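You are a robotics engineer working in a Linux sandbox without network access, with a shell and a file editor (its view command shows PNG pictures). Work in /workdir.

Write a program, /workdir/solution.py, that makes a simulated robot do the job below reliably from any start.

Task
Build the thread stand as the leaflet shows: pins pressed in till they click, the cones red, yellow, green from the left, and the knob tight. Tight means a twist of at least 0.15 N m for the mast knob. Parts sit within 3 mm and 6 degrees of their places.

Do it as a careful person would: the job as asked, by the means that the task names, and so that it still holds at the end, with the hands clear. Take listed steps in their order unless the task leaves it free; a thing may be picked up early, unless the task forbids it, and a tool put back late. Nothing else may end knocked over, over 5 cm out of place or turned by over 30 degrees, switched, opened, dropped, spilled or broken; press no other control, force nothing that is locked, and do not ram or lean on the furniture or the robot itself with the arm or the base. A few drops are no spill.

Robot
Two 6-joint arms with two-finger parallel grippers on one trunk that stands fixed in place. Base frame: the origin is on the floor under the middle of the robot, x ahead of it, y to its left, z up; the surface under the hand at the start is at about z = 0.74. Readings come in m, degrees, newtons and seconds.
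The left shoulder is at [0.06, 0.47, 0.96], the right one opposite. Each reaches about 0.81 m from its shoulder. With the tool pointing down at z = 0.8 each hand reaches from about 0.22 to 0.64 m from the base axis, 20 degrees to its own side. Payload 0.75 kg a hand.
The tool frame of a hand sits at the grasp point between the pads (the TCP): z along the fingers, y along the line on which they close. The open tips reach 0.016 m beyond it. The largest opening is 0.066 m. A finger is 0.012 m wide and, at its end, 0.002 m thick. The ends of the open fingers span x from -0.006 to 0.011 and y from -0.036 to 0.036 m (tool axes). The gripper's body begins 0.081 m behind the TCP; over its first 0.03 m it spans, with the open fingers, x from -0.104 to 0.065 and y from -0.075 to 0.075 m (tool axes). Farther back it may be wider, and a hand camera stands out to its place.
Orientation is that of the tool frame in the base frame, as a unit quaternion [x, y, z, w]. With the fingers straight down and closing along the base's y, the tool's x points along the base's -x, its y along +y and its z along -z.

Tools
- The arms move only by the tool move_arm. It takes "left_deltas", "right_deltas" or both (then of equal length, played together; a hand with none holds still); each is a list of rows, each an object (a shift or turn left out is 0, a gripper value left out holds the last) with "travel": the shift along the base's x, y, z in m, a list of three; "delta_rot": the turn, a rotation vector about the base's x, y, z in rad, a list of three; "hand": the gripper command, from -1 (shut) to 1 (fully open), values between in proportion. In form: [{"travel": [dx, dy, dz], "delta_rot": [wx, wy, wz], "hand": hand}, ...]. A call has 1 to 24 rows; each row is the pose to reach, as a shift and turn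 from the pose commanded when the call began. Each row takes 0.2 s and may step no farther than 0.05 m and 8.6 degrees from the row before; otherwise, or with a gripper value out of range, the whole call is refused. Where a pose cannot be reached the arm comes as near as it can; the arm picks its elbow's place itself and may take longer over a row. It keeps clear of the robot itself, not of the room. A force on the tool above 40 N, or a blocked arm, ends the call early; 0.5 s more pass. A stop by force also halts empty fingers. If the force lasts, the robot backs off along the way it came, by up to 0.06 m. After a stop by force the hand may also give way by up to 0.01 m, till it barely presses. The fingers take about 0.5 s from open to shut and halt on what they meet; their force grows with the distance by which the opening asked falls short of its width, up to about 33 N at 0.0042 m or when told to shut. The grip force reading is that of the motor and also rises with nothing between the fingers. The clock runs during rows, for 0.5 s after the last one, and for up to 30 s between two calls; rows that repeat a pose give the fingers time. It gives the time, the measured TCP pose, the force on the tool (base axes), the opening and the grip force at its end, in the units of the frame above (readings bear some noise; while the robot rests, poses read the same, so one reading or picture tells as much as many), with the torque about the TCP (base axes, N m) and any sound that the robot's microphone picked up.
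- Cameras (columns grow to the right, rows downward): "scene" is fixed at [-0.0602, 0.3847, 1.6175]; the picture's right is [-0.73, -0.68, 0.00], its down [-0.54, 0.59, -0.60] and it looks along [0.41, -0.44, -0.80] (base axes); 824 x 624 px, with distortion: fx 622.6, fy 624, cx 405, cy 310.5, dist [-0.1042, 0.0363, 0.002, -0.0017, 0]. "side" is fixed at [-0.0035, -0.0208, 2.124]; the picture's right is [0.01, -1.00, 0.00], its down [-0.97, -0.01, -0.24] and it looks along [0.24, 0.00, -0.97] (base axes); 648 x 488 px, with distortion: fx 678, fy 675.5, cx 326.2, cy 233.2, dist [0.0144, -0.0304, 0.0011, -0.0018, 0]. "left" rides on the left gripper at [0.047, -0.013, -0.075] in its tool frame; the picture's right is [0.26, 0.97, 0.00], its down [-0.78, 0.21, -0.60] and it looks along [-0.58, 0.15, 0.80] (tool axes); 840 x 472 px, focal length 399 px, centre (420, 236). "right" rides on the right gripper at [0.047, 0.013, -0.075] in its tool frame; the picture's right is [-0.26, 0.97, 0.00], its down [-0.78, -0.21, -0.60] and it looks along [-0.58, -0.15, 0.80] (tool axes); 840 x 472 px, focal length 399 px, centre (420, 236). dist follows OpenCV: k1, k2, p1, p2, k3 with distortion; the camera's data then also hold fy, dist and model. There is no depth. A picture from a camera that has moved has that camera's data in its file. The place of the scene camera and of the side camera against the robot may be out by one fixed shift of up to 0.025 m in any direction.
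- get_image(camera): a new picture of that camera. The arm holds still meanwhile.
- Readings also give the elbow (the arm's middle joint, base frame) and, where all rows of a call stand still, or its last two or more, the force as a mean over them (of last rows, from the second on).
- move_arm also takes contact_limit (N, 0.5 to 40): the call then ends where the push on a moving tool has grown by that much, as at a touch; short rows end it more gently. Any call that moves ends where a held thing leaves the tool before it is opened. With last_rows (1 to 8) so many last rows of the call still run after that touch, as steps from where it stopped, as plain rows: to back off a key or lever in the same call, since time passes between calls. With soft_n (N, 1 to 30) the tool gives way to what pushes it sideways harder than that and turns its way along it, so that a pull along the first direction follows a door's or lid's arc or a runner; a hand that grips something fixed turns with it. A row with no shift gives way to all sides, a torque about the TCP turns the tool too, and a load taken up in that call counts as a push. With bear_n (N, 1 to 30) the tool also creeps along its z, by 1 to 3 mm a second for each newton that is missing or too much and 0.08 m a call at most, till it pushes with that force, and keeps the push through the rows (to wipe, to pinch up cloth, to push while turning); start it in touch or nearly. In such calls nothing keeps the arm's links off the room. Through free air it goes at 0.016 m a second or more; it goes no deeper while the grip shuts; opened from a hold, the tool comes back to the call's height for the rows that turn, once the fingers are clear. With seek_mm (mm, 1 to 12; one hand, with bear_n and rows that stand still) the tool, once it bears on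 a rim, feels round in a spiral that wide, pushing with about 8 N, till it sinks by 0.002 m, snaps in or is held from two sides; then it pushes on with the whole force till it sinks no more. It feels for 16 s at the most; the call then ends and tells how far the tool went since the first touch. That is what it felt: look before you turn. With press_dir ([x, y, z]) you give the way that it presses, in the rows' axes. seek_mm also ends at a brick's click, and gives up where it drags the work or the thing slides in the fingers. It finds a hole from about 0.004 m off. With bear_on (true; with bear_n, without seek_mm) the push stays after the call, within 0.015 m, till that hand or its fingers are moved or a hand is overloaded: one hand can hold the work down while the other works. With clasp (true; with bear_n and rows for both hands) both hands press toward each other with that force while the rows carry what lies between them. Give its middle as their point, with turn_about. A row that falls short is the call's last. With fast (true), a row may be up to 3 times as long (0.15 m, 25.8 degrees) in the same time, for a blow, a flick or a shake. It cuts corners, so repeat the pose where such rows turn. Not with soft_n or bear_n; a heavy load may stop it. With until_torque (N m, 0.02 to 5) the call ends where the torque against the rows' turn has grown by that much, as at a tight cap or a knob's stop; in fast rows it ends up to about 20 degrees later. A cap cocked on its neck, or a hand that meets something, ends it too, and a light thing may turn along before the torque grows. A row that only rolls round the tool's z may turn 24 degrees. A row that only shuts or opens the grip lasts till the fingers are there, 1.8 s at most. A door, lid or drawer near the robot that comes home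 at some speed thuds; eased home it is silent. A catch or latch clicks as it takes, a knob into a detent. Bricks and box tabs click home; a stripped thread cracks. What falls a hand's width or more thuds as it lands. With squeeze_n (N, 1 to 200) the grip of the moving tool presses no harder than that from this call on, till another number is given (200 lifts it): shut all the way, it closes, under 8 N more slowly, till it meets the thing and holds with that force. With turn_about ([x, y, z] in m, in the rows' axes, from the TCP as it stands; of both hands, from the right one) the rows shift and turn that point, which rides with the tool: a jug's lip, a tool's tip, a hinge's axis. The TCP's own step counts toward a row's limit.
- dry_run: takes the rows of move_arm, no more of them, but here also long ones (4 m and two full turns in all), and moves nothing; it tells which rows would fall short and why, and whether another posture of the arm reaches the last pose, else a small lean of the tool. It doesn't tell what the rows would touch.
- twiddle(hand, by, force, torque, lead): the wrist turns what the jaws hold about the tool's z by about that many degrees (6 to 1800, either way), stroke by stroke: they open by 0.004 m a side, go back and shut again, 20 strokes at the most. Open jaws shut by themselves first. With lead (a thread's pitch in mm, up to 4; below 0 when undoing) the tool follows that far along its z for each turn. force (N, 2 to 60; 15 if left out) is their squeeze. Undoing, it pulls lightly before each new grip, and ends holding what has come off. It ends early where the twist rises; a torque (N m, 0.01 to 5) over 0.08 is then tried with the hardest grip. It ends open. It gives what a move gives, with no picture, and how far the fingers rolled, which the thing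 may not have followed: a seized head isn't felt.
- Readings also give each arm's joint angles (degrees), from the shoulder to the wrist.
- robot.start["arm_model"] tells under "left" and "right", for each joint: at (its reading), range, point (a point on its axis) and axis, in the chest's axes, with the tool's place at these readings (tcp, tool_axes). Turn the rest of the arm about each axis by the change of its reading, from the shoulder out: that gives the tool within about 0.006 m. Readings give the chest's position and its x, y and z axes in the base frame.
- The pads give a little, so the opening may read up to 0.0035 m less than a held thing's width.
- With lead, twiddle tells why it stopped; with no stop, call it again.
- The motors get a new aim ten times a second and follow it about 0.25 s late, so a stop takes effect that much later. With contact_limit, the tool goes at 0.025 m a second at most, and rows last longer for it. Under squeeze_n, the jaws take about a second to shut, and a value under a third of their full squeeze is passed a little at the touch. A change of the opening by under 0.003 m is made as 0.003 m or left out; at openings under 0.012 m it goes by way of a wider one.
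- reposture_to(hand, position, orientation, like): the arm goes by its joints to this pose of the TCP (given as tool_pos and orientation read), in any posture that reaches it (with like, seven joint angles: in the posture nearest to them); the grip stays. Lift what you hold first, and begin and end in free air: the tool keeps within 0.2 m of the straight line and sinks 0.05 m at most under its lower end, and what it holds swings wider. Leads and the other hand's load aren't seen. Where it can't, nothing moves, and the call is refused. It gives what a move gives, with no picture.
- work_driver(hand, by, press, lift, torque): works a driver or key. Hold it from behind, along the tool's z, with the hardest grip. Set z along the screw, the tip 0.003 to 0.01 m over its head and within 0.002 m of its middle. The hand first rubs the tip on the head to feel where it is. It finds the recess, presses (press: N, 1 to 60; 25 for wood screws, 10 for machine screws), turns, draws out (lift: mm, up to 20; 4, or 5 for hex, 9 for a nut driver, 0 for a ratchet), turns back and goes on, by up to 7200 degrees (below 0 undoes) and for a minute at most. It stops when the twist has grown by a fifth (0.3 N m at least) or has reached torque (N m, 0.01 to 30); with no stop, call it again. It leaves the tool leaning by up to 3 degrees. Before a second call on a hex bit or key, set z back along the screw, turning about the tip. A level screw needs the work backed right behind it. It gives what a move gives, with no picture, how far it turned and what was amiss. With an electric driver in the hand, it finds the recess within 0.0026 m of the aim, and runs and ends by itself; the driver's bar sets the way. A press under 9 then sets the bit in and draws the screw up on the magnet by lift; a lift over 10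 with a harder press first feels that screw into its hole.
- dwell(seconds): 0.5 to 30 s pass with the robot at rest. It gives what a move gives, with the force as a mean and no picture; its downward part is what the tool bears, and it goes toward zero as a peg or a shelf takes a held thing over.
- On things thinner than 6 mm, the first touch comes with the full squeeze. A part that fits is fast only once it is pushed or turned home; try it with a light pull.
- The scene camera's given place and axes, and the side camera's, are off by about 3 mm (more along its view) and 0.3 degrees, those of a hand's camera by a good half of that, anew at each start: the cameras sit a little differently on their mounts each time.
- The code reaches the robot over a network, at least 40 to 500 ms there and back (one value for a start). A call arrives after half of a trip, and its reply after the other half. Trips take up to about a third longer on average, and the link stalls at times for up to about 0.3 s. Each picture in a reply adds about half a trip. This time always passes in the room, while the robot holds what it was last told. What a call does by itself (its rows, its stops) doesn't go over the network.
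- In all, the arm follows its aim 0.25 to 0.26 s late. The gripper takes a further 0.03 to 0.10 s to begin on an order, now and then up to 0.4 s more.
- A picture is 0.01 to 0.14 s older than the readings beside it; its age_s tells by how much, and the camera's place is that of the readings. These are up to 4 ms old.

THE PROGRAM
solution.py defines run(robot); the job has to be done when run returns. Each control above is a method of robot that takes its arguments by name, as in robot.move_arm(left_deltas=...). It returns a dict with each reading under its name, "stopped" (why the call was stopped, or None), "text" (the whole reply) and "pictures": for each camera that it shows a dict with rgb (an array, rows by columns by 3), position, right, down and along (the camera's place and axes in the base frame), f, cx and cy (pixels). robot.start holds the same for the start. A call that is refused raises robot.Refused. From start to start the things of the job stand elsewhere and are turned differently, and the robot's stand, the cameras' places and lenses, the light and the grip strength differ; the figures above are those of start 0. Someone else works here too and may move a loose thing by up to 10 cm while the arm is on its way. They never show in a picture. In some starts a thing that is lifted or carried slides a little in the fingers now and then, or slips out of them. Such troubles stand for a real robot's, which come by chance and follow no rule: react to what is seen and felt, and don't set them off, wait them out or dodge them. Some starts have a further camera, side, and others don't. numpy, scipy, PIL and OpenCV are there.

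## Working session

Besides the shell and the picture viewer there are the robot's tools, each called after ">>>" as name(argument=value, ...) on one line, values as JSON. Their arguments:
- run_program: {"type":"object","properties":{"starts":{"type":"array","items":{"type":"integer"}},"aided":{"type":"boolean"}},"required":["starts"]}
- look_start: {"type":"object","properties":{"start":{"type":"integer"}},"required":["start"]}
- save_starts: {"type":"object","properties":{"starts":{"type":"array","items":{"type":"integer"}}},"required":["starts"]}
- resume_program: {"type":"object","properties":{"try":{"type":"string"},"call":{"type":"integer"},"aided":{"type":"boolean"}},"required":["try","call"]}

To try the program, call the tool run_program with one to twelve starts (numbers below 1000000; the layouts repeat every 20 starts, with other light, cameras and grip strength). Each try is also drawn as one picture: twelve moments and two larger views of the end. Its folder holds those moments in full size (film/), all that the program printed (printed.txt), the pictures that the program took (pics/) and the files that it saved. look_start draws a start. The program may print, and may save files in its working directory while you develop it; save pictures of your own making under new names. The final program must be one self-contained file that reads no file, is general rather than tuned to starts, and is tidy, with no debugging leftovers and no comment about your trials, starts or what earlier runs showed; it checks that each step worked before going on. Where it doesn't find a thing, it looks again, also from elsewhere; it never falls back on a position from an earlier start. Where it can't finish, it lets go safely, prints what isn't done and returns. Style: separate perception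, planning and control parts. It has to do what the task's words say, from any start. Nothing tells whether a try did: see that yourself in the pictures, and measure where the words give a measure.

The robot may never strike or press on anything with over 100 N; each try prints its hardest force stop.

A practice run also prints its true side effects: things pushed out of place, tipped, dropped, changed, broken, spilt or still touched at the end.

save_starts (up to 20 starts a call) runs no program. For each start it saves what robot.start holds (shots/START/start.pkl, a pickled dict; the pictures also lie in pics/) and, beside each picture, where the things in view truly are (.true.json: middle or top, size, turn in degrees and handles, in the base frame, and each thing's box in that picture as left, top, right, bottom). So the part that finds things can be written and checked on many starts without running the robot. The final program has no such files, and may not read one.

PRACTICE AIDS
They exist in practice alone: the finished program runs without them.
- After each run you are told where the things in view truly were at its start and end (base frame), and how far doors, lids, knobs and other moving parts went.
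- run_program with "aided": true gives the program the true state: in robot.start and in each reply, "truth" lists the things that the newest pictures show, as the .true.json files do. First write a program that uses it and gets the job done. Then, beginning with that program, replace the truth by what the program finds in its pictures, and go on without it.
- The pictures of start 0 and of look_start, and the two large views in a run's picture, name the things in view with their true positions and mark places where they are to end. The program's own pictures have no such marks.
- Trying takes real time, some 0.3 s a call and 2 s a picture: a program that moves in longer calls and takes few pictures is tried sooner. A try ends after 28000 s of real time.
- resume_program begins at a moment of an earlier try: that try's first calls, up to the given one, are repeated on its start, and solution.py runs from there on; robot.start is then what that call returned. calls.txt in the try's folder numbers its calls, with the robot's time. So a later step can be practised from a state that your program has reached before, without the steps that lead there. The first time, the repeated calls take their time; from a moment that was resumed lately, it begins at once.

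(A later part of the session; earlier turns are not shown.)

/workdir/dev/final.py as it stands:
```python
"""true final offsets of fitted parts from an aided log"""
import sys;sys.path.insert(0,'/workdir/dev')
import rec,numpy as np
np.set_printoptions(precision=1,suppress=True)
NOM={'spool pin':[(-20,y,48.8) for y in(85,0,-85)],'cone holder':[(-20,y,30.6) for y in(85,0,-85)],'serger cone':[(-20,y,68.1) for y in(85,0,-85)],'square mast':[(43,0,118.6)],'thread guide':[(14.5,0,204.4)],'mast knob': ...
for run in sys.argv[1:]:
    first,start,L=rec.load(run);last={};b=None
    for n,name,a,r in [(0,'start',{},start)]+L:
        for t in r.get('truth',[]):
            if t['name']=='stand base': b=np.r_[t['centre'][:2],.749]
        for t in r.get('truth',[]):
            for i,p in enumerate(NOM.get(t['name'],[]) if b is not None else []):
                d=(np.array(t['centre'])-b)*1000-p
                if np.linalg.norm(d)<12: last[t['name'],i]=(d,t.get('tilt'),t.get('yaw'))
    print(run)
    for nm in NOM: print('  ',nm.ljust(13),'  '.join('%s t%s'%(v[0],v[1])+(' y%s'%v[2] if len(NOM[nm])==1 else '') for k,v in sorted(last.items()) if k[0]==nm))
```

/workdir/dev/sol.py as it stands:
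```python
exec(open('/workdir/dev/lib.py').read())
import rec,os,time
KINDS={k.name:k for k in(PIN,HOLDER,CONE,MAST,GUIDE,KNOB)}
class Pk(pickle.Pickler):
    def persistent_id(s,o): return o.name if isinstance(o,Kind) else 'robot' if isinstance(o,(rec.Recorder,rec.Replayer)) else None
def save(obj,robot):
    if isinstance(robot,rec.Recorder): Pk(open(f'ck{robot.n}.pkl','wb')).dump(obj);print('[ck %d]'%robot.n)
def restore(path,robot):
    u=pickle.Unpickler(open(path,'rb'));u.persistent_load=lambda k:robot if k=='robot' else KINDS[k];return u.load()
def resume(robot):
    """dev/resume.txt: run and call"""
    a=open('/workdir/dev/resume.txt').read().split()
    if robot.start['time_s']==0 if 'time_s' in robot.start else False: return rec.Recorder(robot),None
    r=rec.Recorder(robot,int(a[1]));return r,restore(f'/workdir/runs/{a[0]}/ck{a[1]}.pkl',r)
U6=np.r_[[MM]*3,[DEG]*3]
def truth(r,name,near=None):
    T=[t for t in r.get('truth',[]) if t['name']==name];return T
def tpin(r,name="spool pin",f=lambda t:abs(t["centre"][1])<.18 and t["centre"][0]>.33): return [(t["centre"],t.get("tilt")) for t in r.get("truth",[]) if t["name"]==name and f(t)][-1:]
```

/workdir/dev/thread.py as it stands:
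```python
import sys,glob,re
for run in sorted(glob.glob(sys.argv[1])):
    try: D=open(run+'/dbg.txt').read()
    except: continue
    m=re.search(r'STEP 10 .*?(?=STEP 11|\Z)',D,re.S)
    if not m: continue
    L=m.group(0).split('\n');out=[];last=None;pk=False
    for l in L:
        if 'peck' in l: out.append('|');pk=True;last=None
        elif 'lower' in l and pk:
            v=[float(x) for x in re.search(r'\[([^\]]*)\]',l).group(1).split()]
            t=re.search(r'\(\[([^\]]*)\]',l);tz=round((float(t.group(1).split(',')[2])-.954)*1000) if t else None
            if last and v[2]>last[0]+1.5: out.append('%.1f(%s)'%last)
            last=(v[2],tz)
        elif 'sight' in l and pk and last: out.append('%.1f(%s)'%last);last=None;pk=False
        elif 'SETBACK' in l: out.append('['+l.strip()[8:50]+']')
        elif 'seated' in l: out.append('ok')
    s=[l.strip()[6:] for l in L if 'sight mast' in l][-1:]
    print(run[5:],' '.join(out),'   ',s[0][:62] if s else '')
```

>>> run_program(starts=[30,31,32,33,34,35,36,37], aided=true)

```text
start 30: the program ran to its end; ended at 1869 s after 1095 calls; force stops 0; side effects: none; picture: runs/042_start30/film.png
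truly, at the start (base frame, m): cone holder middle [0.422, -0.213, 0.764], turned 138.0 degrees; serger cone middle [0.43, 0.247, 0.801], turned 130.0 degrees; cone holder middle [0.43, -0.277, 0.764], turned -74.0 degrees; serger cone middle [0.52, 0.29, 0.801], turned -90.0 degrees; cone holder middle [0.397, -0.349, 0.764], turned -90.0 degrees; serger cone middle [0.32, 0.192, 0.801], turned -147.0 degrees; square mast middle [0.48, -0.288, 0.766], turned -2.0 degrees; thread guide middle [0.559, -0.285, 0.763], turned 90.0 degrees; spool pin middle [0.32, -0.22, 0.795], turned -90.0 degrees; spool pin middle [0.32, -0.28, 0.795], turned -90.0 degrees; spool pin middle [0.32, -0.34, 0.795], turned -90.0 degrees; mast knob middle [0.33, 0.29, 0.757], turned -90.0 degrees; stand base middle [0.422, -0.02, 0.772], turned -90.0 degrees; cone stand board middle [0.43, -0.02, 0.751], turned -90.0 degrees; thread stand leaflet middle [0.675, -0.02, 0.883], turned -90.0 degrees
truly, at the end (base frame, m): cone holder middle [0.402, 0.065, 0.78], turned 106.0 degrees; serger cone middle [0.403, 0.064, 0.817], turned 114.0 degrees; cone holder middle [0.402, -0.02, 0.78], turned 0.0 degrees; serger cone middle [0.402, -0.021, 0.817], turned -134.0 degrees; cone holder middle [0.403, -0.104, 0.78], turned -87.0 degrees; serger cone middle [0.402, -0.104, 0.817], turned -178.0 degrees; square mast middle [0.465, -0.02, 0.868], turned 0.0 degrees; thread guide middle [0.436, -0.02, 0.954], turned -90.0 degrees; spool pin middle [0.402, 0.065, 0.798], turned -17.0 degrees; spool pin middle [0.402, -0.02, 0.798], turned -46.0 degrees; spool pin middle [0.402, -0.105, 0.798], turned -76.0 degrees; mast knob middle [0.465, -0.02, 0.967], turned 147.0 degrees; orange t-shirt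 middle [0.421, 0.526, 0.777], its own corners (two of the hem, then the upper outer ends) [[0.425, 0.447, 0.746], [0.417, 0.519, 0.746], [0.519, 0.575, 0.746], [0.344, 0.471, 0.746]], the middle of its top edge [0.444, 0.61, 0.75], 20% lying open; dryer basket middle [0.43, 0.523, 0.785], turned 0.0 degrees
Setback: the yellow cone is 2.0 mm and 1 degrees off
The thread stand is built.

start 31: the program ran to its end; ended at 1783 s after 1069 calls; force stops 0; side effects: none; picture: runs/042_start31/film.png
truly, at the start (base frame, m): cone holder middle [0.345, -0.12, 0.764], turned -90.0 degrees; serger cone middle [0.419, 0.291, 0.801], turned -167.0 degrees; cone holder middle [0.345, -0.19, 0.764], turned -90.0 degrees; serger cone middle [0.462, 0.405, 0.801], turned -63.0 degrees; cone holder middle [0.315, -0.273, 0.764], turned -100.0 degrees; serger cone middle [0.276, 0.315, 0.801], turned 171.0 degrees; square mast middle [0.43, -0.188, 0.766], turned -1.0 degrees; thread guide middle [0.509, -0.185, 0.763], turned 90.0 degrees; spool pin middle [0.27, -0.12, 0.795], turned -90.0 degrees; spool pin middle [0.27, -0.18, 0.795], turned -90.0 degrees; spool pin middle [0.27, -0.24, 0.795], turned -90.0 degrees; mast knob middle [0.334, 0.401, 0.757], turned 39.0 degrees; stand base middle [0.372, 0.08, 0.772], turned -90.0 degrees; cone stand board middle [0.38, 0.08, 0.751], turned -90.0 degrees; thread stand leaflet middle [0.625, 0.08, 0.883], turned -90.0 degrees
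truly, at the end (base frame, m): cone holder middle [0.353, 0.081, 0.78], turned -165.0 degrees; serger cone middle [0.353, 0.165, 0.817], turned 178.0 degrees; cone holder middle [0.352, 0.164, 0.78], turned 119.0 degrees; serger cone middle [0.352, 0.081, 0.817], turned -108.0 degrees; cone holder middle [0.353, -0.004, 0.78], turned -75.0 degrees; serger cone middle [0.352, -0.004, 0.817], turned 50.0 degrees; square mast middle [0.415, 0.08, 0.868], turned 90.0 degrees; thread guide middle [0.386, 0.081, 0.954], turned -93.0 degrees; spool pin middle [0.352, 0.165, 0.798], turned -104.0 degrees; spool pin middle [0.352, 0.08, 0.798], turned -151.0 degrees; spool pin middle [0.352, -0.005, 0.798], turned -76.0 degrees; mast knob middle [0.415, 0.08, 0.967], turned -165.0 degrees; orange t-shirt middle [0.371, 0.626, 0.777], its own corners (two of the hem, then the upper outer ends) [[0.375, 0.547, 0.746], [0.367, 0.619, 0.746], [0.469, 0.675, 0.746], [0.294, 0.571, 0.746]], the middle of its top edge [0.394, 0.71, 0.75], 20% lying open; dryer basket middle [0.38, 0.623, 0.785], turned 0.0 degrees
Setback: the holder is not where it should be
Setback: the holder has turned in the fingers
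The thread stand is built.

start 32: the program ran to its end; ended at 2178 s after 1037 calls; force stops 0; side effects: none; picture: runs/042_start32/film.png
truly, at the start (base frame, m): cone holder middle [0.343, -0.15, 0.764], turned -176.0 degrees; serger cone middle [0.365, 0.309, 0.801], turned -59.0 degrees; cone holder middle [0.345, -0.24, 0.764], turned -90.0 degrees; serger cone middle [0.47, 0.34, 0.801], turned -90.0 degrees; cone holder middle [0.345, -0.31, 0.764], turned -90.0 degrees; serger cone middle [0.269, 0.242, 0.801], turned -108.0 degrees; square mast middle [0.43, -0.238, 0.766], turned -2.0 degrees; thread guide middle [0.509, -0.235, 0.763], turned 90.0 degrees; spool pin middle [0.27, -0.17, 0.795], turned -90.0 degrees; spool pin middle [0.27, -0.23, 0.795], turned -90.0 degrees; spool pin middle [0.27, -0.29, 0.795], turned -90.0 degrees; mast knob middle [0.28, 0.34, 0.757], turned -90.0 degrees; stand base middle [0.372, 0.03, 0.772], turned -90.0 degrees; cone stand board middle [0.38, 0.03, 0.751], turned -90.0 degrees; thread stand leaflet middle [0.625, 0.03, 0.883], turned -90.0 degrees
truly, at the end (base frame, m): cone holder middle [0.353, 0.03, 0.78], turned -121.0 degrees; serger cone middle [0.352, 0.116, 0.817], turned -74.0 degrees; cone holder middle [0.352, 0.115, 0.78], turned -46.0 degrees; serger cone middle [0.352, 0.03, 0.817], turned -135.0 degrees; cone holder middle [0.352, -0.054, 0.78], turned -77.0 degrees; serger cone middle [0.351, -0.054, 0.817], turned -167.0 degrees; square mast middle [0.415, 0.03, 0.868], turned 0.0 degrees; thread guide middle [0.387, 0.03, 0.954], turned -91.0 degrees; spool pin middle [0.352, 0.115, 0.798], turned -152.0 degrees; spool pin middle [0.352, 0.03, 0.798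], turned -133.0 degrees; spool pin middle [0.352, -0.055, 0.798], turned -76.0 degrees; mast knob middle [0.415, 0.03, 0.967], turned 59.0 degrees; orange t-shirt middle [0.371, 0.576, 0.777], its own corners (two of the hem, then the upper outer ends) [[0.375, 0.497, 0.746], [0.367, 0.569, 0.746], [0.469, 0.625, 0.746], [0.294, 0.521, 0.746]], the middle of its top edge [0.394, 0.66, 0.75], 20% lying open; dryer basket middle [0.38, 0.573, 0.785], turned 0.0 degrees
Setback: the left arm stopped in row 3 (left hand): the held thing left the tool; the commanded pose is now the measured one
Setback: the right hand finds no place to watch from
The thread stand is built.

start 33: the program ran to its end; ended at 1811 s after 1105 calls; force stops 0; side effects: none; picture: runs/042_start33/film.png
truly, at the start (base frame, m): cone holder middle [0.395, -0.22, 0.764], turned -90.0 degrees; serger cone middle [0.425, 0.178, 0.801], turned -90.0 degrees; cone holder middle [0.395, -0.29, 0.764], turned -90.0 degrees; serger cone middle [0.52, 0.29, 0.801], turned -90.0 degrees; cone holder middle [0.395, -0.36, 0.764], turned -90.0 degrees; serger cone middle [0.34, 0.2, 0.801], turned -90.0 degrees; square mast middle [0.48, -0.288, 0.766], turned 0.0 degrees; thread guide middle [0.559, -0.285, 0.763], turned 90.0 degrees; spool pin middle [0.32, -0.22, 0.795], turned -90.0 degrees; spool pin middle [0.32, -0.28, 0.795], turned -90.0 degrees; spool pin middle [0.32, -0.34, 0.795], turned -90.0 degrees; mast knob middle [0.332, 0.309, 0.757], turned 120.0 degrees; stand base middle [0.422, -0.02, 0.772], turned -90.0 degrees; cone stand board middle [0.43, -0.02, 0.751], turned -90.0 degrees; thread stand leaflet middle [0.675, -0.02, 0.883], turned -90.0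 degrees
truly, at the end (base frame, m): serger cone middle [0.401, 0.065, 0.817], turned -91.0 degrees; serger cone middle [0.401, -0.019, 0.817], turned -135.0 degrees; serger cone middle [0.401, -0.106, 0.817], turned -121.0 degrees; square mast middle [0.465, -0.02, 0.868], turned 87.0 degrees; thread guide middle [0.436, -0.02, 0.954], turned -90.0 degrees; spool pin middle [0.402, 0.065, 0.798], turned -135.0 degrees; spool pin middle [0.402, -0.02, 0.797], turned -124.0 degrees; spool pin middle [0.402, -0.105, 0.798], turned -77.0 degrees; mast knob middle [0.465, -0.02, 0.967], turned -67.0 degrees; orange t-shirt middle [0.421, 0.526, 0.777], its own corners (two of the hem, then the upper outer ends) [[0.425, 0.447, 0.746], [0.417, 0.519, 0.746], [0.519, 0.575, 0.746], [0.344, 0.471, 0.746]], the middle of its top edge [0.444, 0.61, 0.75], 20% lying open; dryer basket middle [0.43, 0.523, 0.785], turned 0.0 degrees
The thread stand is built.

start 34: the program ran to its end; ended at 1876 s after 1119 calls; force stops 0; side effects: none; picture: runs/042_start34/film.png
truly, at the start (base frame, m): cone holder middle [0.345, -0.12, 0.764], turned -90.0 degrees; serger cone middle [0.409, 0.277, 0.801], turned 149.0 degrees; cone holder middle [0.329, -0.174, 0.764], turned -179.0 degrees; serger cone middle [0.543, 0.386, 0.801], turned 42.0 degrees; cone holder middle [0.373, -0.262, 0.764], turned -111.0 degrees; serger cone middle [0.29, 0.3, 0.801], turned -90.0 degrees; square mast middle [0.43, -0.188, 0.766], turned 1.0 degrees; thread guide middle [0.509, -0.185, 0.763], turned 90.0 degrees; spool pin middle [0.27, -0.12, 0.795], turned -90.0 degrees; spool pin middle [0.27, -0.18, 0.795], turned -90.0 degrees; spool pin middle [0.27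, -0.24, 0.795], turned -90.0 degrees; mast knob middle [0.385, 0.39, 0.757], turned -18.0 degrees; stand base middle [0.372, 0.08, 0.772], turned -90.0 degrees; cone stand board middle [0.38, 0.08, 0.751], turned -90.0 degrees; thread stand leaflet middle [0.625, 0.08, 0.883], turned -90.0 degrees
truly, at the end (base frame, m): cone holder middle [0.352, 0.08, 0.78], turned -35.0 degrees; serger cone middle [0.352, 0.165, 0.817], turned 134.0 degrees; cone holder middle [0.353, 0.164, 0.78], turned 90.0 degrees; serger cone middle [0.352, 0.08, 0.817], turned -18.0 degrees; cone holder middle [0.352, -0.004, 0.78], turned -76.0 degrees; serger cone middle [0.352, -0.005, 0.817], turned -76.0 degrees; square mast middle [0.415, 0.08, 0.868], turned 91.0 degrees; thread guide middle [0.386, 0.081, 0.954], turned -92.0 degrees; spool pin middle [0.352, 0.165, 0.798], turned -29.0 degrees; spool pin middle [0.352, 0.08, 0.798], turned -134.0 degrees; spool pin middle [0.352, -0.005, 0.798], turned -75.0 degrees; mast knob middle [0.415, 0.08, 0.967], turned -170.0 degrees; orange t-shirt middle [0.371, 0.626, 0.777], its own corners (two of the hem, then the upper outer ends) [[0.375, 0.547, 0.746], [0.367, 0.619, 0.746], [0.469, 0.675, 0.746], [0.294, 0.571, 0.746]], the middle of its top edge [0.394, 0.71, 0.75], 20% lying open; dryer basket middle [0.38, 0.623, 0.785], turned 0.0 degrees
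Setback: the green cone is 1.3 mm and 2 degrees off
The thread stand is built.

start 35: the program ran to its end; ended at 1970 s after 1062 calls; force stops 0; side effects: none; picture: runs/042_start35/film.png
truly, at the start (base frame, m): cone holder middle [0.366, -0.111, 0.764], turned 75.0 degrees; serger cone middle [0.376, 0.278, 0.801], turned 180.0 degrees; cone holder middle [0.317, -0.19, 0.764], turned 170.0 degrees; serger cone middle [0.465, 0.344, 0.801], turned 57.0 degrees; cone holder middle [0.367, -0.261, 0.764], turned -139.0 degrees; serger cone middle [0.288, 0.27, 0.801], turned 100.0 degrees; square mast middle [0.43, -0.188, 0.766], turned 3.0 degrees; thread guide middle [0.509, -0.185, 0.763], turned 90.0 degrees; spool pin middle [0.27, -0.12, 0.795], turned -90.0 degrees; spool pin middle [0.27, -0.18, 0.795], turned -90.0 degrees; spool pin middle [0.27, -0.24, 0.795], turned -90.0 degrees; mast knob middle [0.273, 0.41, 0.757], turned 30.0 degrees; stand base middle [0.372, 0.08, 0.772], turned -90.0 degrees; cone stand board middle [0.38, 0.08, 0.751], turned -90.0 degrees; thread stand leaflet middle [0.625, 0.08, 0.883], turned -90.0 degrees
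truly, at the end (base frame, m): cone holder middle [0.353, 0.08, 0.78], turned 116.0 degrees; serger cone middle [0.353, 0.165, 0.817], turned 165.0 degrees; cone holder middle [0.353, 0.164, 0.78], turned 179.0 degrees; serger cone middle [0.353, 0.08, 0.817], turned 27.0 degrees; cone holder middle [0.352, -0.004, 0.78], turned -110.0 degrees; serger cone middle [0.351, -0.005, 0.817], turned 70.0 degrees; square mast middle [0.415, 0.08, 0.868], turned 90.0 degrees; thread guide middle [0.386, 0.082, 0.954], turned -93.0 degrees; spool pin middle [0.352, 0.165, 0.798], turned -26.0 degrees; spool pin middle [0.352, 0.08, 0.798], turned -30.0 degrees; spool pin middle [0.352, -0.005, 0.798], turned -76.0 degrees; mast knob middle [0.415, 0.08, 0.967], turned 51.0 degrees; orange t-shirt middle [0.371, 0.626, 0.777], its own corners (two of the hem, then the upper outer ends) [[0.375, 0.547, 0.746], [0.367, 0.619, 0.746], [0.469, 0.675, 0.746], [0.294, 0.571, 0.746]], the middle of its top edge [0.394, 0.71, 0.75], 20% lying open; dryer basket middle [0.38, 0.623, 0.785], turned 0.0 degrees
Setback: the yellow cone is 1.8 mm and 2 degrees off
Setback: the left arm stopped in row 24 (left hand): the held thing left the tool; the commanded pose is now the measured one
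The thread stand is built.

start 36: the program ran to its end; ended at 1673 s after 955 calls; force stops 0; side effects: none; picture: runs/042_start36/film.png
truly, at the start (base frame, m): cone holder middle [0.345, -0.17, 0.764], turned -90.0 degrees; serger cone middle [0.385, 0.284, 0.801], turned 106.0 degrees; cone holder middle [0.345, -0.24, 0.764], turned -90.0 degrees; serger cone middle [0.491, 0.325, 0.801], turned 87.0 degrees; cone holder middle [0.345, -0.31, 0.764], turned -90.0 degrees; serger cone middle [0.282, 0.223, 0.801], turned 33.0 degrees; square mast middle [0.43, -0.238, 0.766], turned 0.0 degrees; thread guide middle [0.509, -0.235, 0.763], turned 90.0 degrees; spool pin middle [0.27, -0.17, 0.795], turned -90.0 degrees; spool pin middle [0.27, -0.23, 0.795], turned -90.0 degrees; spool pin middle [0.27, -0.29, 0.795], turned -90.0 degrees; mast knob middle [0.307, 0.351, 0.757], turned -79.0 degrees; stand base middle [0.372, 0.03, 0.772], turned -90.0 degrees; cone stand board middle [0.38, 0.03, 0.751], turned -90.0 degrees; thread stand leaflet middle [0.625, 0.03, 0.883], turned -90.0 degrees
truly, at the end (base frame, m): cone holder middle [0.353, 0.03, 0.78], turned -26.0 degrees; serger cone middle [0.352, 0.116, 0.817], turned 92.0 degrees; cone holder middle [0.352, 0.115, 0.78], turned -137.0 degrees; serger cone middle [0.352, 0.03, 0.817], turned 44.0 degrees; cone holder middle [0.352, -0.054, 0.78], turned -74.0 degrees; serger cone middle [0.353, -0.055, 0.817], turned -43.0 degrees; square mast middle [0.415, 0.03, 0.868], turned -1.0 degrees; thread guide middle [0.386, 0.029, 0.954], turned -90.0 degrees; spool pin middle [0.352, 0.115, 0.798], turned -30.0 degrees; spool pin middle [0.352, 0.03, 0.798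], turned -75.0 degrees; spool pin middle [0.352, -0.055, 0.798], turned -79.0 degrees; mast knob middle [0.415, 0.03, 0.967], turned 123.0 degrees; orange t-shirt middle [0.371, 0.576, 0.777], its own corners (two of the hem, then the upper outer ends) [[0.375, 0.497, 0.746], [0.367, 0.569, 0.746], [0.469, 0.625, 0.746], [0.294, 0.521, 0.746]], the middle of its top edge [0.394, 0.66, 0.75], 20% lying open; dryer basket middle [0.38, 0.573, 0.785], turned 0.0 degrees
The thread stand is built.

start 37: the program ran to its end; ended at 1802 s after 1082 calls; force stops 0; side effects: none; picture: runs/042_start37/film.png
truly, at the start (base frame, m): cone holder middle [0.377, -0.163, 0.764], turned -4.0 degrees; serger cone middle [0.38, 0.25, 0.801], turned -90.0 degrees; cone holder middle [0.324, -0.247, 0.764], turned -54.0 degrees; serger cone middle [0.465, 0.301, 0.801], turned 140.0 degrees; cone holder middle [0.348, -0.338, 0.764], turned 93.0 degrees; serger cone middle [0.29, 0.25, 0.801], turned -90.0 degrees; square mast middle [0.43, -0.238, 0.766], turned 2.0 degrees; thread guide middle [0.509, -0.235, 0.763], turned 90.0 degrees; spool pin middle [0.27, -0.17, 0.795], turned -90.0 degrees; spool pin middle [0.27, -0.23, 0.795], turned -90.0 degrees; spool pin middle [0.27, -0.29, 0.795], turned -90.0 degrees; mast knob middle [0.35, 0.32, 0.757], turned -91.0 degrees; stand base middle [0.372, 0.03, 0.772], turned -90.0 degrees; cone stand board middle [0.38, 0.03, 0.751], turned -90.0 degrees; thread stand leaflet middle [0.625, 0.03, 0.883], turned -90.0 degrees
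truly, at the end (base frame, m): cone holder middle [0.352, 0.031, 0.78], turned -25.0 degrees; serger cone middle [0.353, 0.115, 0.817], turned -102.0 degrees; cone holder middle [0.352, 0.115, 0.78], turned -135.0 degrees; serger cone middle [0.351, 0.032, 0.817], turned 95.0 degrees; cone holder middle [0.352, -0.054, 0.78], turned 105.0 degrees; serger cone middle [0.352, -0.056, 0.817], turned -166.0 degrees; square mast middle [0.415, 0.03, 0.868], turned 0.0 degrees; thread guide middle [0.386, 0.03, 0.954], turned -90.0 degrees; spool pin middle [0.352, 0.115, 0.798], turned -134.0 degrees; spool pin middle [0.352, 0.03, 0.798], turned -77.0 degrees; spool pin middle [0.352, -0.055, 0.798], turned -76.0 degrees; mast knob middle [0.415, 0.03, 0.967], turned 129.0 degrees; orange t-shirt middle [0.371, 0.576, 0.777], its own corners (two of the hem, then the upper outer ends) [[0.375, 0.497, 0.746], [0.367, 0.569, 0.746], [0.469, 0.625, 0.746], [0.294, 0.521, 0.746]], the middle of its top edge [0.394, 0.66, 0.75], 20% lying open; dryer basket middle [0.38, 0.573, 0.785], turned 0.0 degrees
Setback: the red cone is 2.4 mm and 1 degrees off
Setback: the green cone is 2.2 mm and 1 degrees off
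The thread stand is built.
```

```bash
cd /workdir; python dev/final.py runs/042_start33 runs/042_start35 runs/042_start31; python dev/thread.py 'runs/042*'; for s in 31 32 35; do echo "== $s"; grep -v "lower\|stroke\|press " runs/042_start$s/dbg.txt | grep -B5 -A7 "SETBACK" | cut -c1-190; done
```

```text
runs/042_start33
   spool pin     [0.  0.  0.2] t0  [ 0.   0.  -0.8] t0  [0.  0.  0.2] t0
   cone holder   [0.  1.  0.4] t0  [0.  1.  0.4] t0  [0.  0.  0.4] t0
   serger cone   [-1.   0.  -0.1] t0  [-1.   1.  -0.1] t0  [-1.  -1.  -0.1] t0
   square mast   [0.  0.  0.4] t0 y87.0
   thread guide  [-0.5  0.   0.6] t0 y-90.0
   mast knob     [0.  0.  1.3] t0 y-67.0
runs/042_start35
   spool pin     [-0.   0.   0.2] t0  [-0.   0.   0.2] t0  [-0.   0.   0.2] t0
   cone holder   [ 1.  -1.   0.4] t0  [1.  0.  0.4] t0  [-0.   1.   0.4] t0
   serger cone   [ 1.   0.  -0.1] t0  [ 1.   0.  -0.1] t0  [-1.   0.  -0.1] t0
   square mast   [-0.   0.   0.4] t0 y90.0
   thread guide  [-0.5  2.   0.6] t0 y-93.0
   mast knob     [-0.   0.   1.3] t0 y51.0
runs/042_start31
   spool pin     [-0.   0.   0.2] t0  [-0.   0.   0.2] t0  [-0.   0.   0.2] t0
   cone holder   [-0.  -1.   0.4] t0  [1.  1.  0.4] t0  [1.  1.  0.4] t0
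   serger cone   [ 1.   0.  -0.1] t0  [-0.   1.  -0.1] t0  [-0.   1.  -0.1] t0
   square mast   [-0.   0.   0.4] t0 y90.0
   thread guide  [-0.5  1.   0.6] t0 y-93.0
   mast knob     [-0.   0.   1.3] t0 y-165.0
042_start30 | 1.7(1) ok     mast 0.67 66 [-0.05 -0.08  0.03  0.21  0.16 -0.01] [0, 0, 0] s
042_start31 | 1.7(1) ok     mast 0.81 88 [ 0.12 -0.13 -0.03  0.13 -0.05 -0.  ] [0, 0, 0] s
042_start32 | 1.1(1) ok     mast 0.75 113 [-0.09 -0.05  0.38  0.2  -0.1  -0.01] [0, 0, 1] 
042_start33 | 1.2(1) ok     mast 0.82 87 [-0.13  0.01  0.06  0.23  0.1   0.  ] [0, 0, 0] s
042_start34 | 2.2(1) ok     mast 0.73 114 [ 0.1   0.07  0.31  0.51 -0.26 -0.01] [0, 0, 0] 
042_start35 | 0.9(1) ok     mast 0.8 79 [ 0.1   0.09  0.27  0.02 -0.08 -0.02] [0, 0, 0] s0
042_start36 | 1.4(0) ok     mast 0.78 138 [ 0.13 -0.07  0.43 -0.13 -0.12 -0.03] [0, 0, 0] 
042_start37 | 2.0(0) ok     mast 0.76 123 [ 0.18 -0.08  0.14  0.2  -0.1  -0.03] [0, 0, 0] 
== 31
   sight holder 0.69 69 [-0.23 -0.61 -0.22 -0.22  0.16 -0.02] [1] s013
   width 0.0355 hold err [ 0.45 -0.42 -0.05  0.3   0.03 -0.1 ]
   sight holder 0.84 97 [ 0.38 -0.33 -0.46  0.24  0.68 -0.15] [1, 1, 1] s014
   sight holder 0.82 119 [ 0.19  0.48 -0.05  0.11  0.14  0.29] [1, 1] s015
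   sight holder 0.1 69 [ 0.53 -1.67  0.01  0.04  0.01  0.22] [1] s016
  SETBACK 331 the holder is not where it should be
      try 0.91 326 [-100.74 -102.98   14.99] 25.0 True
   identify holder [(0.91, 0, 326)]
   found holder 0.91 [-100.74 -103.02   -0.01] 0.1721631754519451 s017
  fetch holder left 0.17 0.1 [69.71 48.13 70.13 -9.44 59.33 80.85] [ 46.1   26.44 108.56   1.24  37.74 -10.09] 
   sight holder 0.75 69 [-0.17  0.27 -0.23  0.04  0.12 -0.4 ] [1] s018
   width 0.0362 hold err [-0.31 -0.39 -1.42  0.14  0.22  0.16]
   sight holder 0.76 136 [-0.96  0.98 -2.4   8.35  5.55  0.68] [1, 1, 1] s019
   sight pin 0.85 131 [ 0.17  0.4  -0.01  0.25 -0.14  0.  ] [1, 1, 1] s020
  SETBACK 382 the holder has turned in the fingers
   sight holder 0.78 116 [-0.2  -0.49 -0.1  -0.26 -0.01  0.51] [1, 1, 1] s021
   sight pin 0.87 135 [-0.03  0.33 -0.16  0.43  0.01  0.  ] [1, 1, 1] s022
    peck [0. 0. 0.] [-0.51  0.12 79.85] 1.6
   sight holder 0.82 97 [ 0.26 -0.62  0.42  0.5  -0.62 -0.78] [1, 1] s023
   seated [ 0.26 -0.62  0.42  0.49 -0.63 -0.01] mid [ 0.1  -0.86] 427
STEP 4 holder 427 682.0
  fetch holder right 0.68 0.36 [  44.66   34.5    97.93   20.31   46.54 -100.2 ] [63.03 56.17 51.52 -1.7  55.41  5.68] 
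== 32
   sight knob 0.79 129 [-0.59 -0.66 -0.01  0.73  0.23 -0.  ] [1, 1] s050
   seated [-0.58 -0.62  7.4   0.73  0.23 -0.01] mid [-0.53 -0.69] 843
   sight knob 0.64 61 [-0.09 -1.03 -1.11 -0.05  0.38  0.  ] [1] s051
   width 0.0278 hold err [ 1.21 -0.99 -0.86  0.09 -0.08  0.25]
   arc 80.0 -45.0 6.1590050974983654
  SETBACK 943 the left arm stopped in row 3 (left hand): the held thing left the tool; the commanded pose is now the measured one
   seated [-0.67 -1.66  6.29  0.68  0.61 -0.01] mid [-0.57 -1.72] 948
   sight knob 0.58 61 [-0.3   2.2  -3.3   0.17 -0.04 -0.  ] [1] s052
   width 0.0272 hold err [-0.61 -0.25 -0.01 -0.04 -0.23  0.5 ]
   arc 80.0 -45.0 3.011912571169395
   sight mast 0.8 175 [-0.01  0.07  0.02 -0.88 -0.09 -4.15] [1, 0, 0] s053
   sight thread guide 0.83 332 [ 0.91 -1.24  1.29  0.08 -0.61  0.19] [1, 0, 0] s054
   sight knob 0.74 91 [ 0.45 -0.54  1.66 -0.03 -0.68  0.01] [1, 0, 0] s055
   top [0.71 1.67] -4.0 [-0.47  0.84  8.97] ([0.415, 0.032, 0.967], 1, 69.0) ([0.387, 0.034, 0.954], 1, -94.0)
  SETBACK 979 the right hand finds no place to watch from
   seated [ 0.45 -0.54  1.66 -0.03 -0.68  0.01] mid [ 0.34 -0.41] 985
   sight knob 0.65 59 [-0.32 -1.92  0.76  0.5   0.01  0.01] [0] s056
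   width 0.028 hold err [1.44 0.08 0.31 0.11 0.01 0.15]
   arc 65.0 -70.0 2.462926853441488
   sight mast 0.78 155 [ 0.6  -0.3   0.03 -2.   -0.83 -0.91] [1, 0, 0] s057
   sight thread guide 0.75 339 [-0.61 -0.22  2.05 -0.16 -0.82  2.86] [1, 0, 0] s058
   sight knob 0.6 101 [-0.87  0.14  2.17 -0.25  0.29 -0.01] [1, 0, 0] s059
== 35
   sight yellow cone 0.82 173 [-0.83  0.31  0.26  0.23  0.26 -0.  ] [1, 1, 1] s033
   sight pin 0.8 80 [-0.02 -0.1  -0.08 -1.43  1.19 -0.  ] [1, 1, 1] s034
    peck [0. 0. 0.] [ 1.91  2.03 80.78] -0.7
   sight yellow cone 0.87 157 [-0.94  1.36  0.82  1.16 -1.48  0.01] [1, 1] s035
   seated [-0.94  1.36  0.82  1.16 -1.48  0.  ] mid [-1.21  1.61] 589
  SETBACK 589 the yellow cone is 1.8 mm and 2 degrees off
  fetch yellow cone left 0.11 0.1 [51.58 38.63 71.12  3.79 78.11  3.5 ] [50.52 39.06 70.58  5.6  78.29  2.15] 
   sight yellow cone 0.85 81 [-0.8   0.16 -0.    0.22  0.28 -0.  ] [1] s036
   width 0.0428 hold err [-1.07  0.89 -0.37 -0.29 -0.42  0.35]
   sight yellow cone 0.67 170 [ 0.18  0.18 -0.36  0.31  0.21 -0.01] [1, 1, 1] s037
   sight pin 0.84 80 [-0.03 -0.11 -0.11 -1.23  1.17 -0.  ] [1, 1, 1] s038
    peck [0. 0. 0.] [ 2.21  1.23 80.79] 1.3
   sight yellow cone 0.89 152 [ 0.99  0.14  1.03  1.13 -1.39  0.01] [1, 1] s039
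--
   sight knob 0.78 113 [ 0.11 -0.5   0.2  -0.04  0.21 -0.  ] [1, 0] s057
   seated [ 0.11 -0.49  7.79 -0.04  0.21 -0.  ] mid [ 0.14 -0.47] 918
   sight knob 0.59 58 [-0.47  0.24  0.88  0.07 -0.01 -0.  ] [0] s058
   width 0.0286 hold err [ 1.1   0.69 -0.79 -0.29 -0.61  0.15]
   arc 80.0 -80.0 8.554631353414221
  SETBACK 1009 the left arm stopped in row 24 (left hand): the held thing left the tool; the commanded pose is now the measured one
   seated [-0.36 -0.25  8.67  0.03  0.2  -0.  ] mid [-0.33 -0.24] 1014
   sight knob 0.66 58 [-0.55  0.   -5.42 -0.19 -0.59  0.  ] [0] s059
   width 0.0282 hold err [-0.62  0.39 -0.34 -0.34  0.32  0.01]
   arc 80.0 -80.0 2.8433960077993703
   sight mast 0.79 227 [ 0.05 -0.13  0.   -0.1  -0.32 -1.23] [1, 0, 0] s060
   sight thread guide 0.83 316 [ 0.42 -0.05  1.44 -0.11 -0.56 -5.08] [1, 0, 0] s061
   sight knob 0.68 87 [ 0.12 -0.14  1.73 -0.07 -0.3   0.  ] [1, 0, 0] s062
```

```bash
cd /workdir; for s in 30 31 32 33 34 35 36 37; do echo "== $s"; grep -E "^   top|stroke 2" runs/042_start$s/dbg.txt | cut -c1-170; grep -c peck runs/042_start$s/dbg.txt; done
```

```text
== 30
    stroke 2 1.4 [0.17, -0.17, 0.03] [-0.82  0.23  1.02] ([0.465, -0.02, 0.967], 0, 143.0) ([0.436, -0.018, 0.954], 0, -94.0)
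   top [0.64 0.44] -3.4 [-0.42 -0.09  8.57] ([0.465, -0.02, 0.967], 0, 143.0) ([0.436, -0.018, 0.954], 0, -94.0)
   top [ 0.18 -0.14] -0.2 [-0.33  0.07  8.87] ([0.465, -0.02, 0.967], 0, 147.0) ([0.436, -0.02, 0.954], 0, -90.0)
13
== 31
    stroke 2 0.5 [-0.24, -0.07, 0.1] [ 1.57  0.3  -0.09] ([0.415, 0.081, 0.967], 0, -168.0) ([0.387, 0.084, 0.954], 0, -96.0)
   top [0.19 0.23] -6.1 [-0.31  0.24  8.89] ([0.415, 0.08, 0.967], 0, -168.0) ([0.387, 0.083, 0.954], 0, -96.0)
   top [ 0.22 -0.04] -2.8 [-0.31  0.37  8.82] ([0.415, 0.08, 0.967], 0, -165.0) ([0.386, 0.081, 0.954], 0, -93.0)
12
== 32
    stroke 2 3.0 [0.35, 0.09, 0.15] [-0.19  1.58  2.85] ([0.415, 0.032, 0.967], 1, 69.0) ([0.387, 0.034, 0.955], 1, -94.0)
   top [0.71 1.67] -4.0 [-0.47  0.84  8.97] ([0.415, 0.032, 0.967], 1, 69.0) ([0.387, 0.034, 0.954], 1, -94.0)
    stroke 2 2.1 [0.28, 0.02, 0.24] [3.19 0.72 3.29] ([0.412, 0.037, 0.968], 2, 59.0) ([0.384, 0.037, 0.955], 2, -93.0)
   top [-2.63  5.92] -2.2 [-0.38  0.67  8.71] ([0.412, 0.037, 0.967], 2, 59.0) ([0.384, 0.037, 0.955], 2, -92.0)
   top [ 0.45 -0.09] -1.4 [-0.43  0.6   9.05] ([0.415, 0.03, 0.967], 0, 59.0) ([0.387, 0.03, 0.954], 0, -91.0)
12
== 33
    stroke 2 -0.5 [0.34, -0.13, 0.13] [-1.93  0.34 -1.13] ([0.464, -0.019, 0.967], 1, -68.0) ([0.435, -0.019, 0.954], 1, -91.0)
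   top [-1.27  0.25] -1.0 [-0.13  0.14  8.82] ([0.464, -0.02, 0.967], 0, -68.0) ([0.435, -0.019, 0.954], 0, -91.0)
   top [0.05 0.1 ] -0.1 [-0.03  0.15  8.86] ([0.465, -0.02, 0.967], 0, -67.0) ([0.436, -0.02, 0.954], 0, -90.0)
12
== 34
    stroke 2 0.5 [0.09, 0.05, 0.01] [ 1.18  0.98 -0.31] ([0.414, 0.081, 0.967], 0, -174.0) ([0.385, 0.084, 0.954], 0, -96.0)
   top [-1.3  -0.61] -6.0 [0.49 2.   8.83] ([0.414, 0.081, 0.967], 0, -173.0) ([0.385, 0.084, 0.954], 0, -96.0)
   top [-0.06  0.15] -2.1 [ 0.01 -0.11  8.8 ] ([0.415, 0.08, 0.967], 0, -170.0) ([0.386, 0.081, 0.954], 0, -92.0)
13
== 35
    stroke 2 2.8 [0.09, 0.12, 0.06] [1.1  0.5  1.43] ([0.415, 0.08, 0.967], 0, 47.0) ([0.386, 0.084, 0.954], 0, -97.0)
   top [-0.55  0.17] -6.3 [-0.34 -0.07  8.89] ([0.415, 0.08, 0.967], 0, 48.0) ([0.386, 0.084, 0.954], 0, -96.0)
   top [-0.24 -0.08] -2.7 [0.17 0.44 8.9 ] ([0.415, 0.08, 0.967], 0, 51.0) ([0.386, 0.082, 0.954], 0, -93.0)
13
== 36
    stroke 2 0.6 [-0.13, -0.13, 0.0] [ 0.28 -0.39  1.31] ([0.416, 0.03, 0.967], 0, 120.0) ([0.387, 0.031, 0.955], 0, -92.0)
   top [ 1.37 -0.4 ] -2.4 [-0.21  0.63  8.88] ([0.416, 0.03, 0.967], 0, 120.0) ([0.387, 0.031, 0.955], 0, -92.0)
   top [ 0.73 -0.49] -0.3 [-0.47  0.55  8.59] ([0.415, 0.03, 0.967], 0, 123.0) ([0.386, 0.029, 0.954], 0, -90.0)
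12
== 37
    stroke 2 1.7 [-0.14, -0.01, -0.07] [1.28 0.93 0.38] ([0.415, 0.03, 0.967], 0, 126.0) ([0.386, 0.032, 0.955], 0, -94.0)
   top [-0.25 -0.04] -3.8 [-0.12  0.2   8.82] ([0.415, 0.03, 0.967], 0, 126.0) ([0.386, 0.032, 0.954], 0, -94.0)
   top [-0.09 -0.21] -0.2 [-0.01  0.46  8.74] ([0.415, 0.03, 0.967], 0, 129.0) ([0.386, 0.03, 0.954], 0, -90.0)
14
```

```bash
cd /workdir; cat > dev/strokes.py <<'E'
import sys,glob,re
for run in sorted(sum((glob.glob(a) for a in sys.argv[1:]),[])):
    D=open(run+'/dbg.txt').read();o=[];last=None
    for l in D.split('\n'):
        if l.startswith('   arc'): o.append('|%d'%(float(l.split()[1])-float(l.split()[2])))
        if l.startswith('    stroke'):
            t=re.findall(r'\(\[[^\]]*\], \d+, (-?[\d.]+)\)',l);s=l.split()[1]
            if len(t)==2:
                a=float(t[0])-float(t[1]);d=None if last is None else (last-a+30)%360-30;last=a
                o.append(('%d'%d if d is not None else '.')+('*' if s!='0' else ''))
            else: o.append('?'+('*' if s!='0' else ''));last=None
    if o: print(run[5:],' '.join(o))
E
python dev/strokes.py 'runs/03[5-9]*' 'runs/04*'; cat dev/knob.py | head -30; grep -i "knob\|went" runs/042_start35/printed.txt | head; ls runs/042_start35 | grep -v "^s0\|^ck\|^rc"
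```

```text
035_start13 |115 . 117 114 115 114 115 114 115 115 117 115 116 114 114 117 113 119 113 117 28* 5*
035_start14 |160 . 161 158 159 157 159 158 157 158 158 159 159 158 157 29* 6*
035_start3 |150 . 148 152 149 149 150 151 148 150 150 147 150 152 146 148 26* 4*
035_start4 |155 . 156 154 169 155 156 153 154 152 156 153 154 157 153 75* 8*
035_start5 |140 . 141 140 137 138 140 138 140 140 141 139 141 140 141 135 135 13* 3* |145 26*
036_start17 |150 . 152 148 149 149 152 148 149 151 149 150 154 148 147 151 4* 0*
036_start8 |140 . 136 133 135 137 134 135 135 140 138 141 139 142 137 139 144 49* 4*
036_start9 |150 . 150 147 150 148 150 148 150 150 148 151 150 149 154 140 9* 1* |150 17* -1* |135 7* -1*
037_start15 |160 . 162 158 159 160 158 160 159 158 160 159 159 159 170 21* 16*
037_start20 |95 . 90 90 89 88 88 99 88 91 88 90 85 92 93 87 90 90 88 90 90 97 91 89 86 80* 0*
038_start16 |135 . 135 140 136 134 135 136 135 134 136 133 136 134 135 136 134 120* 3* |135 0* 0*
038_start18 |150 . 147 150 150 150 150 147 152 148 150 150 149 160 149 148 10* 2*
038_start19 |135 . 133 135 136 135 134 134 140 134 134 134 134 134 134 135 133 112 2* -1*
039_start21 |125 . 139 125 125 127 122 124 126 123 127 123 125 124 125 122 126 125 122 15* 4*
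039_start22 |155 . 155 155 156 154 155 155 154 156 155 155 155 153 157 94* 1*
039_start23 |145 . 145 147 142 144 146 144 146 144 144 145 145 145 142 145 70* 1*
039_start24 |150 . 150 150 147 152 146 150 148 150 150 150 150 149 149 150 18* |155 30* 3*
039_start25 |150 . 151 151 149 152 150 150 149 151 149 148 153 147 151 148 2* 4*
040_start27 |125 . 124 125 125 127 123 123 125 125 125 123 125 132 124 123 126 123 116 4* 0*
040_start29 |150 . 146 148 148 151 149 149 152 149 148 152 148 151 155 139 4* 6*
041_start28 |145 . 146 145 142 145 145 144 144 145 145 144 144 144 144 145 108* 0*
042_start30 |90 . 95 91 89 90 89 89 91 89 90 92 91 89 90 90 91 91 89 90 91 90 89 91 89 75 1* 0*
042_start31 |160 . 161 160 158 160 159 160 159 159 159 159 159 160 159 29* 33 0* 1*
042_start32 |125 . 127 124 126 121 126 124 125 124 122 124 127 125 125 124 126 126 122 8* |125 39* 0* |135 10 0* 1*
042_start33 |85 . 85 83 84 85 85 84 86 84 83 86 82 93 83 86 83 85 85 83 86 85 82 85 85 84 84 58* 3 1* 4 0* 3 0* 4 1 0* 1*
042_start34 |160 . 159 157 161 158 160 160 158 159 154 161 154 161 158 17* 3*
042_start35 |160 . 160 160 163 160 158 159 153 159 156 159 157 160 156 |160 72* 0*
042_start36 |125 . 126 123 125 125 126 125 125 121 124 127 123 123 126 125 123 122 125 10* 3*
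042_start37 |125 . 126 124 126 123 125 125 126 120 124 124 125 124 124 125 124 125 114 3* 2*
import sys;sys.path.insert(0,'/workdir/dev')
from reach import *
ims=[]
for run in ('035_start3','035_start13'):
    w,n=ck(run,11);first,start,L=rec.load('runs/'+run)
    T={c[0]:[t for t in c[3].get('truth',[]) if t['name']=='mast knob'] for c in L}
    b=np.r_[[t for t in start['truth'] if t['name']=='stand base'][0]['centre'][:2],.749]
    V=[v for v in views_of(run,w,int(n)) if T[v.n] and T[v.n][0]['centre'][2]>.96]
    for v in V:
        c=np.array(T[v.n][0]['centre'])-b-.008*Z;d=unit(c-v.eye)
        if abs(d[2])<.45 and len(ims)<4:
            print(v.n,v.name,d,norm(c-v.eye),T[v.n][0]);ims.append(rect(v,c,np.cross(unit(d*[1,1,0]),Z),Z,(-22,22),(-16,24),10,5))
    v=V[-2] if V[-2].eye[2]>V[-1].eye[2] else V[-1];c=np.array(T[v.n][0]['centre'])-b+.008*Z;ims.append(rect(v,c,X,Y,(-20,20),(-20,20),10,5));print(unit(c-v.eye))
tile(ims,3)
calls.txt
dbg.txt
film
film.png
log.pkl
pics
printed.txt
solution.py
```

```bash
cd /workdir; cat dev/reach.py | head -40; cat dev/rec.py; ls runs/042_start32/*.pkl; sed -n '965,990p' runs/042_start32/calls.txt
```

```text
import sys;sys.path.insert(0,'/workdir/dev')
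from sol import *
def ck(run,step):
    n=[l.split() for l in open(f'runs/{run}/dbg.txt') if l.startswith(f'STEP {step} ')][0][-2];return restore(f'runs/{run}/ck{n}.pkl',None),n
if __name__=='__main__':
  for s in (1,2,10,11):
    w,n=ck(f'034_start{s}',10);kind,_,seat,_=list(islice(leaflet(w.fitted),10,11))[0];part=w.loose(GUIDE)[0];S=w.things(part);print('start',s,n)
    for h in w.hands:
      sg=SIDES[h.name]
      for nm,pt,b in (('bar16',(0,16*sg,4.5),-sg*90),('bar50',(0,50*sg,4.5),-sg*90),('bar70',(0,70*sg,4.5),-sg*90),('stem',(-24,0,4.5),0),('stem85',(-24,85*sg,4.5),0)):
        o=[]
        for tilt in (0,15,30,38,46,55,65):
            g=tool_at(np.array(pt)*MM,attitude(b*DEG,tilt*DEG),PINCH)
            p=best_posture(h.arm,[seat.pose@g],seat.moves,.038,S);k=best_posture(h.arm,[part.pose@g],lambda t:[shifted(t,LIFT*Z),backed(t)],.038,S)
            o.append(('%.1f'%p.cost if p else ' - ')+'/'+('%.1f'%k.cost if k else ' - '))
        print('  ',h.name[0],nm.ljust(7),'  '.join(o))
def views_of(run,w,lo=0,hi=10**9):
    """placed views of a logged run, by the calibration of w"""
    first,start,L=rec.load('runs/'+run);out=[];last=start
    for n,name,a,r in L:
        if name=='get_image':
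            if lo<=n<=hi:
                v=View(rec.fat(r)['pictures'][a['camera']]);w.link.reading=last;h=[h for h in w.hands if h.name==a['camera']][0]
                v.pose=w.calibration.camera(h.name,h.q,v)[0];hide_fingers(v,v.pose@inverse(h.arm.mount),h.opening);v.n=n;v.name=h.name;out.append(v)
        else: last=r
    return out
"""Development only: records calls, replays them offline, keeps checkpoints."""
import pickle,os,glob,json,time
import numpy as np,cv2
class Refused(Exception): pass
def slim(r):
    r=dict(r)
    if r.get('pictures'): r['pictures']={c:{**p,'rgb':cv2.imencode('.png',p['rgb'],[cv2.IMWRITE_PNG_COMPRESSION,1])[1]} for c,p in r['pictures'].items()}
    return r
def fat(r):
    r=dict(r)
    if r.get('pictures'): r['pictures']={c:{**p,'rgb':cv2.imdecode(p['rgb'],1)} for c,p in r['pictures'].items()}
    return r
class Recorder:
    def __init__(s,robot,first=0):
        s.r=robot;s.start=robot.start;s.Refused=robot.Refused;s.n=first;s.f=open('log.pkl','wb');pickle.dump((first,slim(s.start)),s.f)
    def __getattr__(s,name):
        def call(**a):
            r=getattr(s.r,name)(**a);s.n+=1;pickle.dump((s.n,name,a,slim(r)),s.f);s.f.flush();s.last=r;return r
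        return call
def load(run):
    f=open(run+'/log.pkl','rb');first,start=pickle.load(f);L=[]
    while True:
        try: L.append(pickle.load(f))
        except EOFError: return first,fat(start),L
class End(BaseException): pass
class Replayer:
    Refused=Refused
    def __init__(s,run,at=None):
        first,s.start,s.L=load(run);s.n=first if at is None else at;s.L={c[0]:c for c in s.L}
    def __getattr__(s,name):
        def call(**a):
            s.n+=1
            if s.n not in s.L: raise End('log ends')
            _,nm,b,r=s.L[s.n]
            if nm!=name or a.keys()!=b.keys(): raise End(f'diverged at {s.n}: {name} {list(a)} vs {nm} {list(b)}')
            s.last=fat(r);return s.last
        return call
runs/042_start32/ck117.pkl
runs/042_start32/ck193.pkl
runs/042_start32/ck283.pkl
runs/042_start32/ck374.pkl
runs/042_start32/ck429.pkl
runs/042_start32/ck44.pkl
runs/042_start32/ck490.pkl
runs/042_start32/ck550.pkl
runs/042_start32/ck622.pkl
runs/042_start32/ck690.pkl
runs/042_start32/ck742.pkl
runs/042_start32/ck798.pkl
runs/042_start32/log.pkl
runs/042_start32/rc44.pkl
965 1998.0 s move_arm
966 1999.7 s move_arm
967 2001.7 s move_arm
968 2003.2 s move_arm
969 2008.1 s move_arm
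970 2008.6 s get_image
971 2015.0 s move_arm
972 2020.9 s move_arm
973 2025.3 s move_arm
974 2025.7 s get_image
975 2026.5 s get_image
976 2029.9 s move_arm
977 2031.5 s move_arm
978 2034.5 s move_arm
979 2035.8 s move_arm
980 2037.7 s move_arm
981 2039.9 s move_arm
982 2041.4 s move_arm
983 2042.8 s move_arm
984 2045.4 s move_arm
985 2046.8 s move_arm
986 2053.1 s move_arm
987 2055.2 s move_arm
988 2056.6 s move_arm
989 2059.7 s move_arm
990 2060.1 s get_image
```

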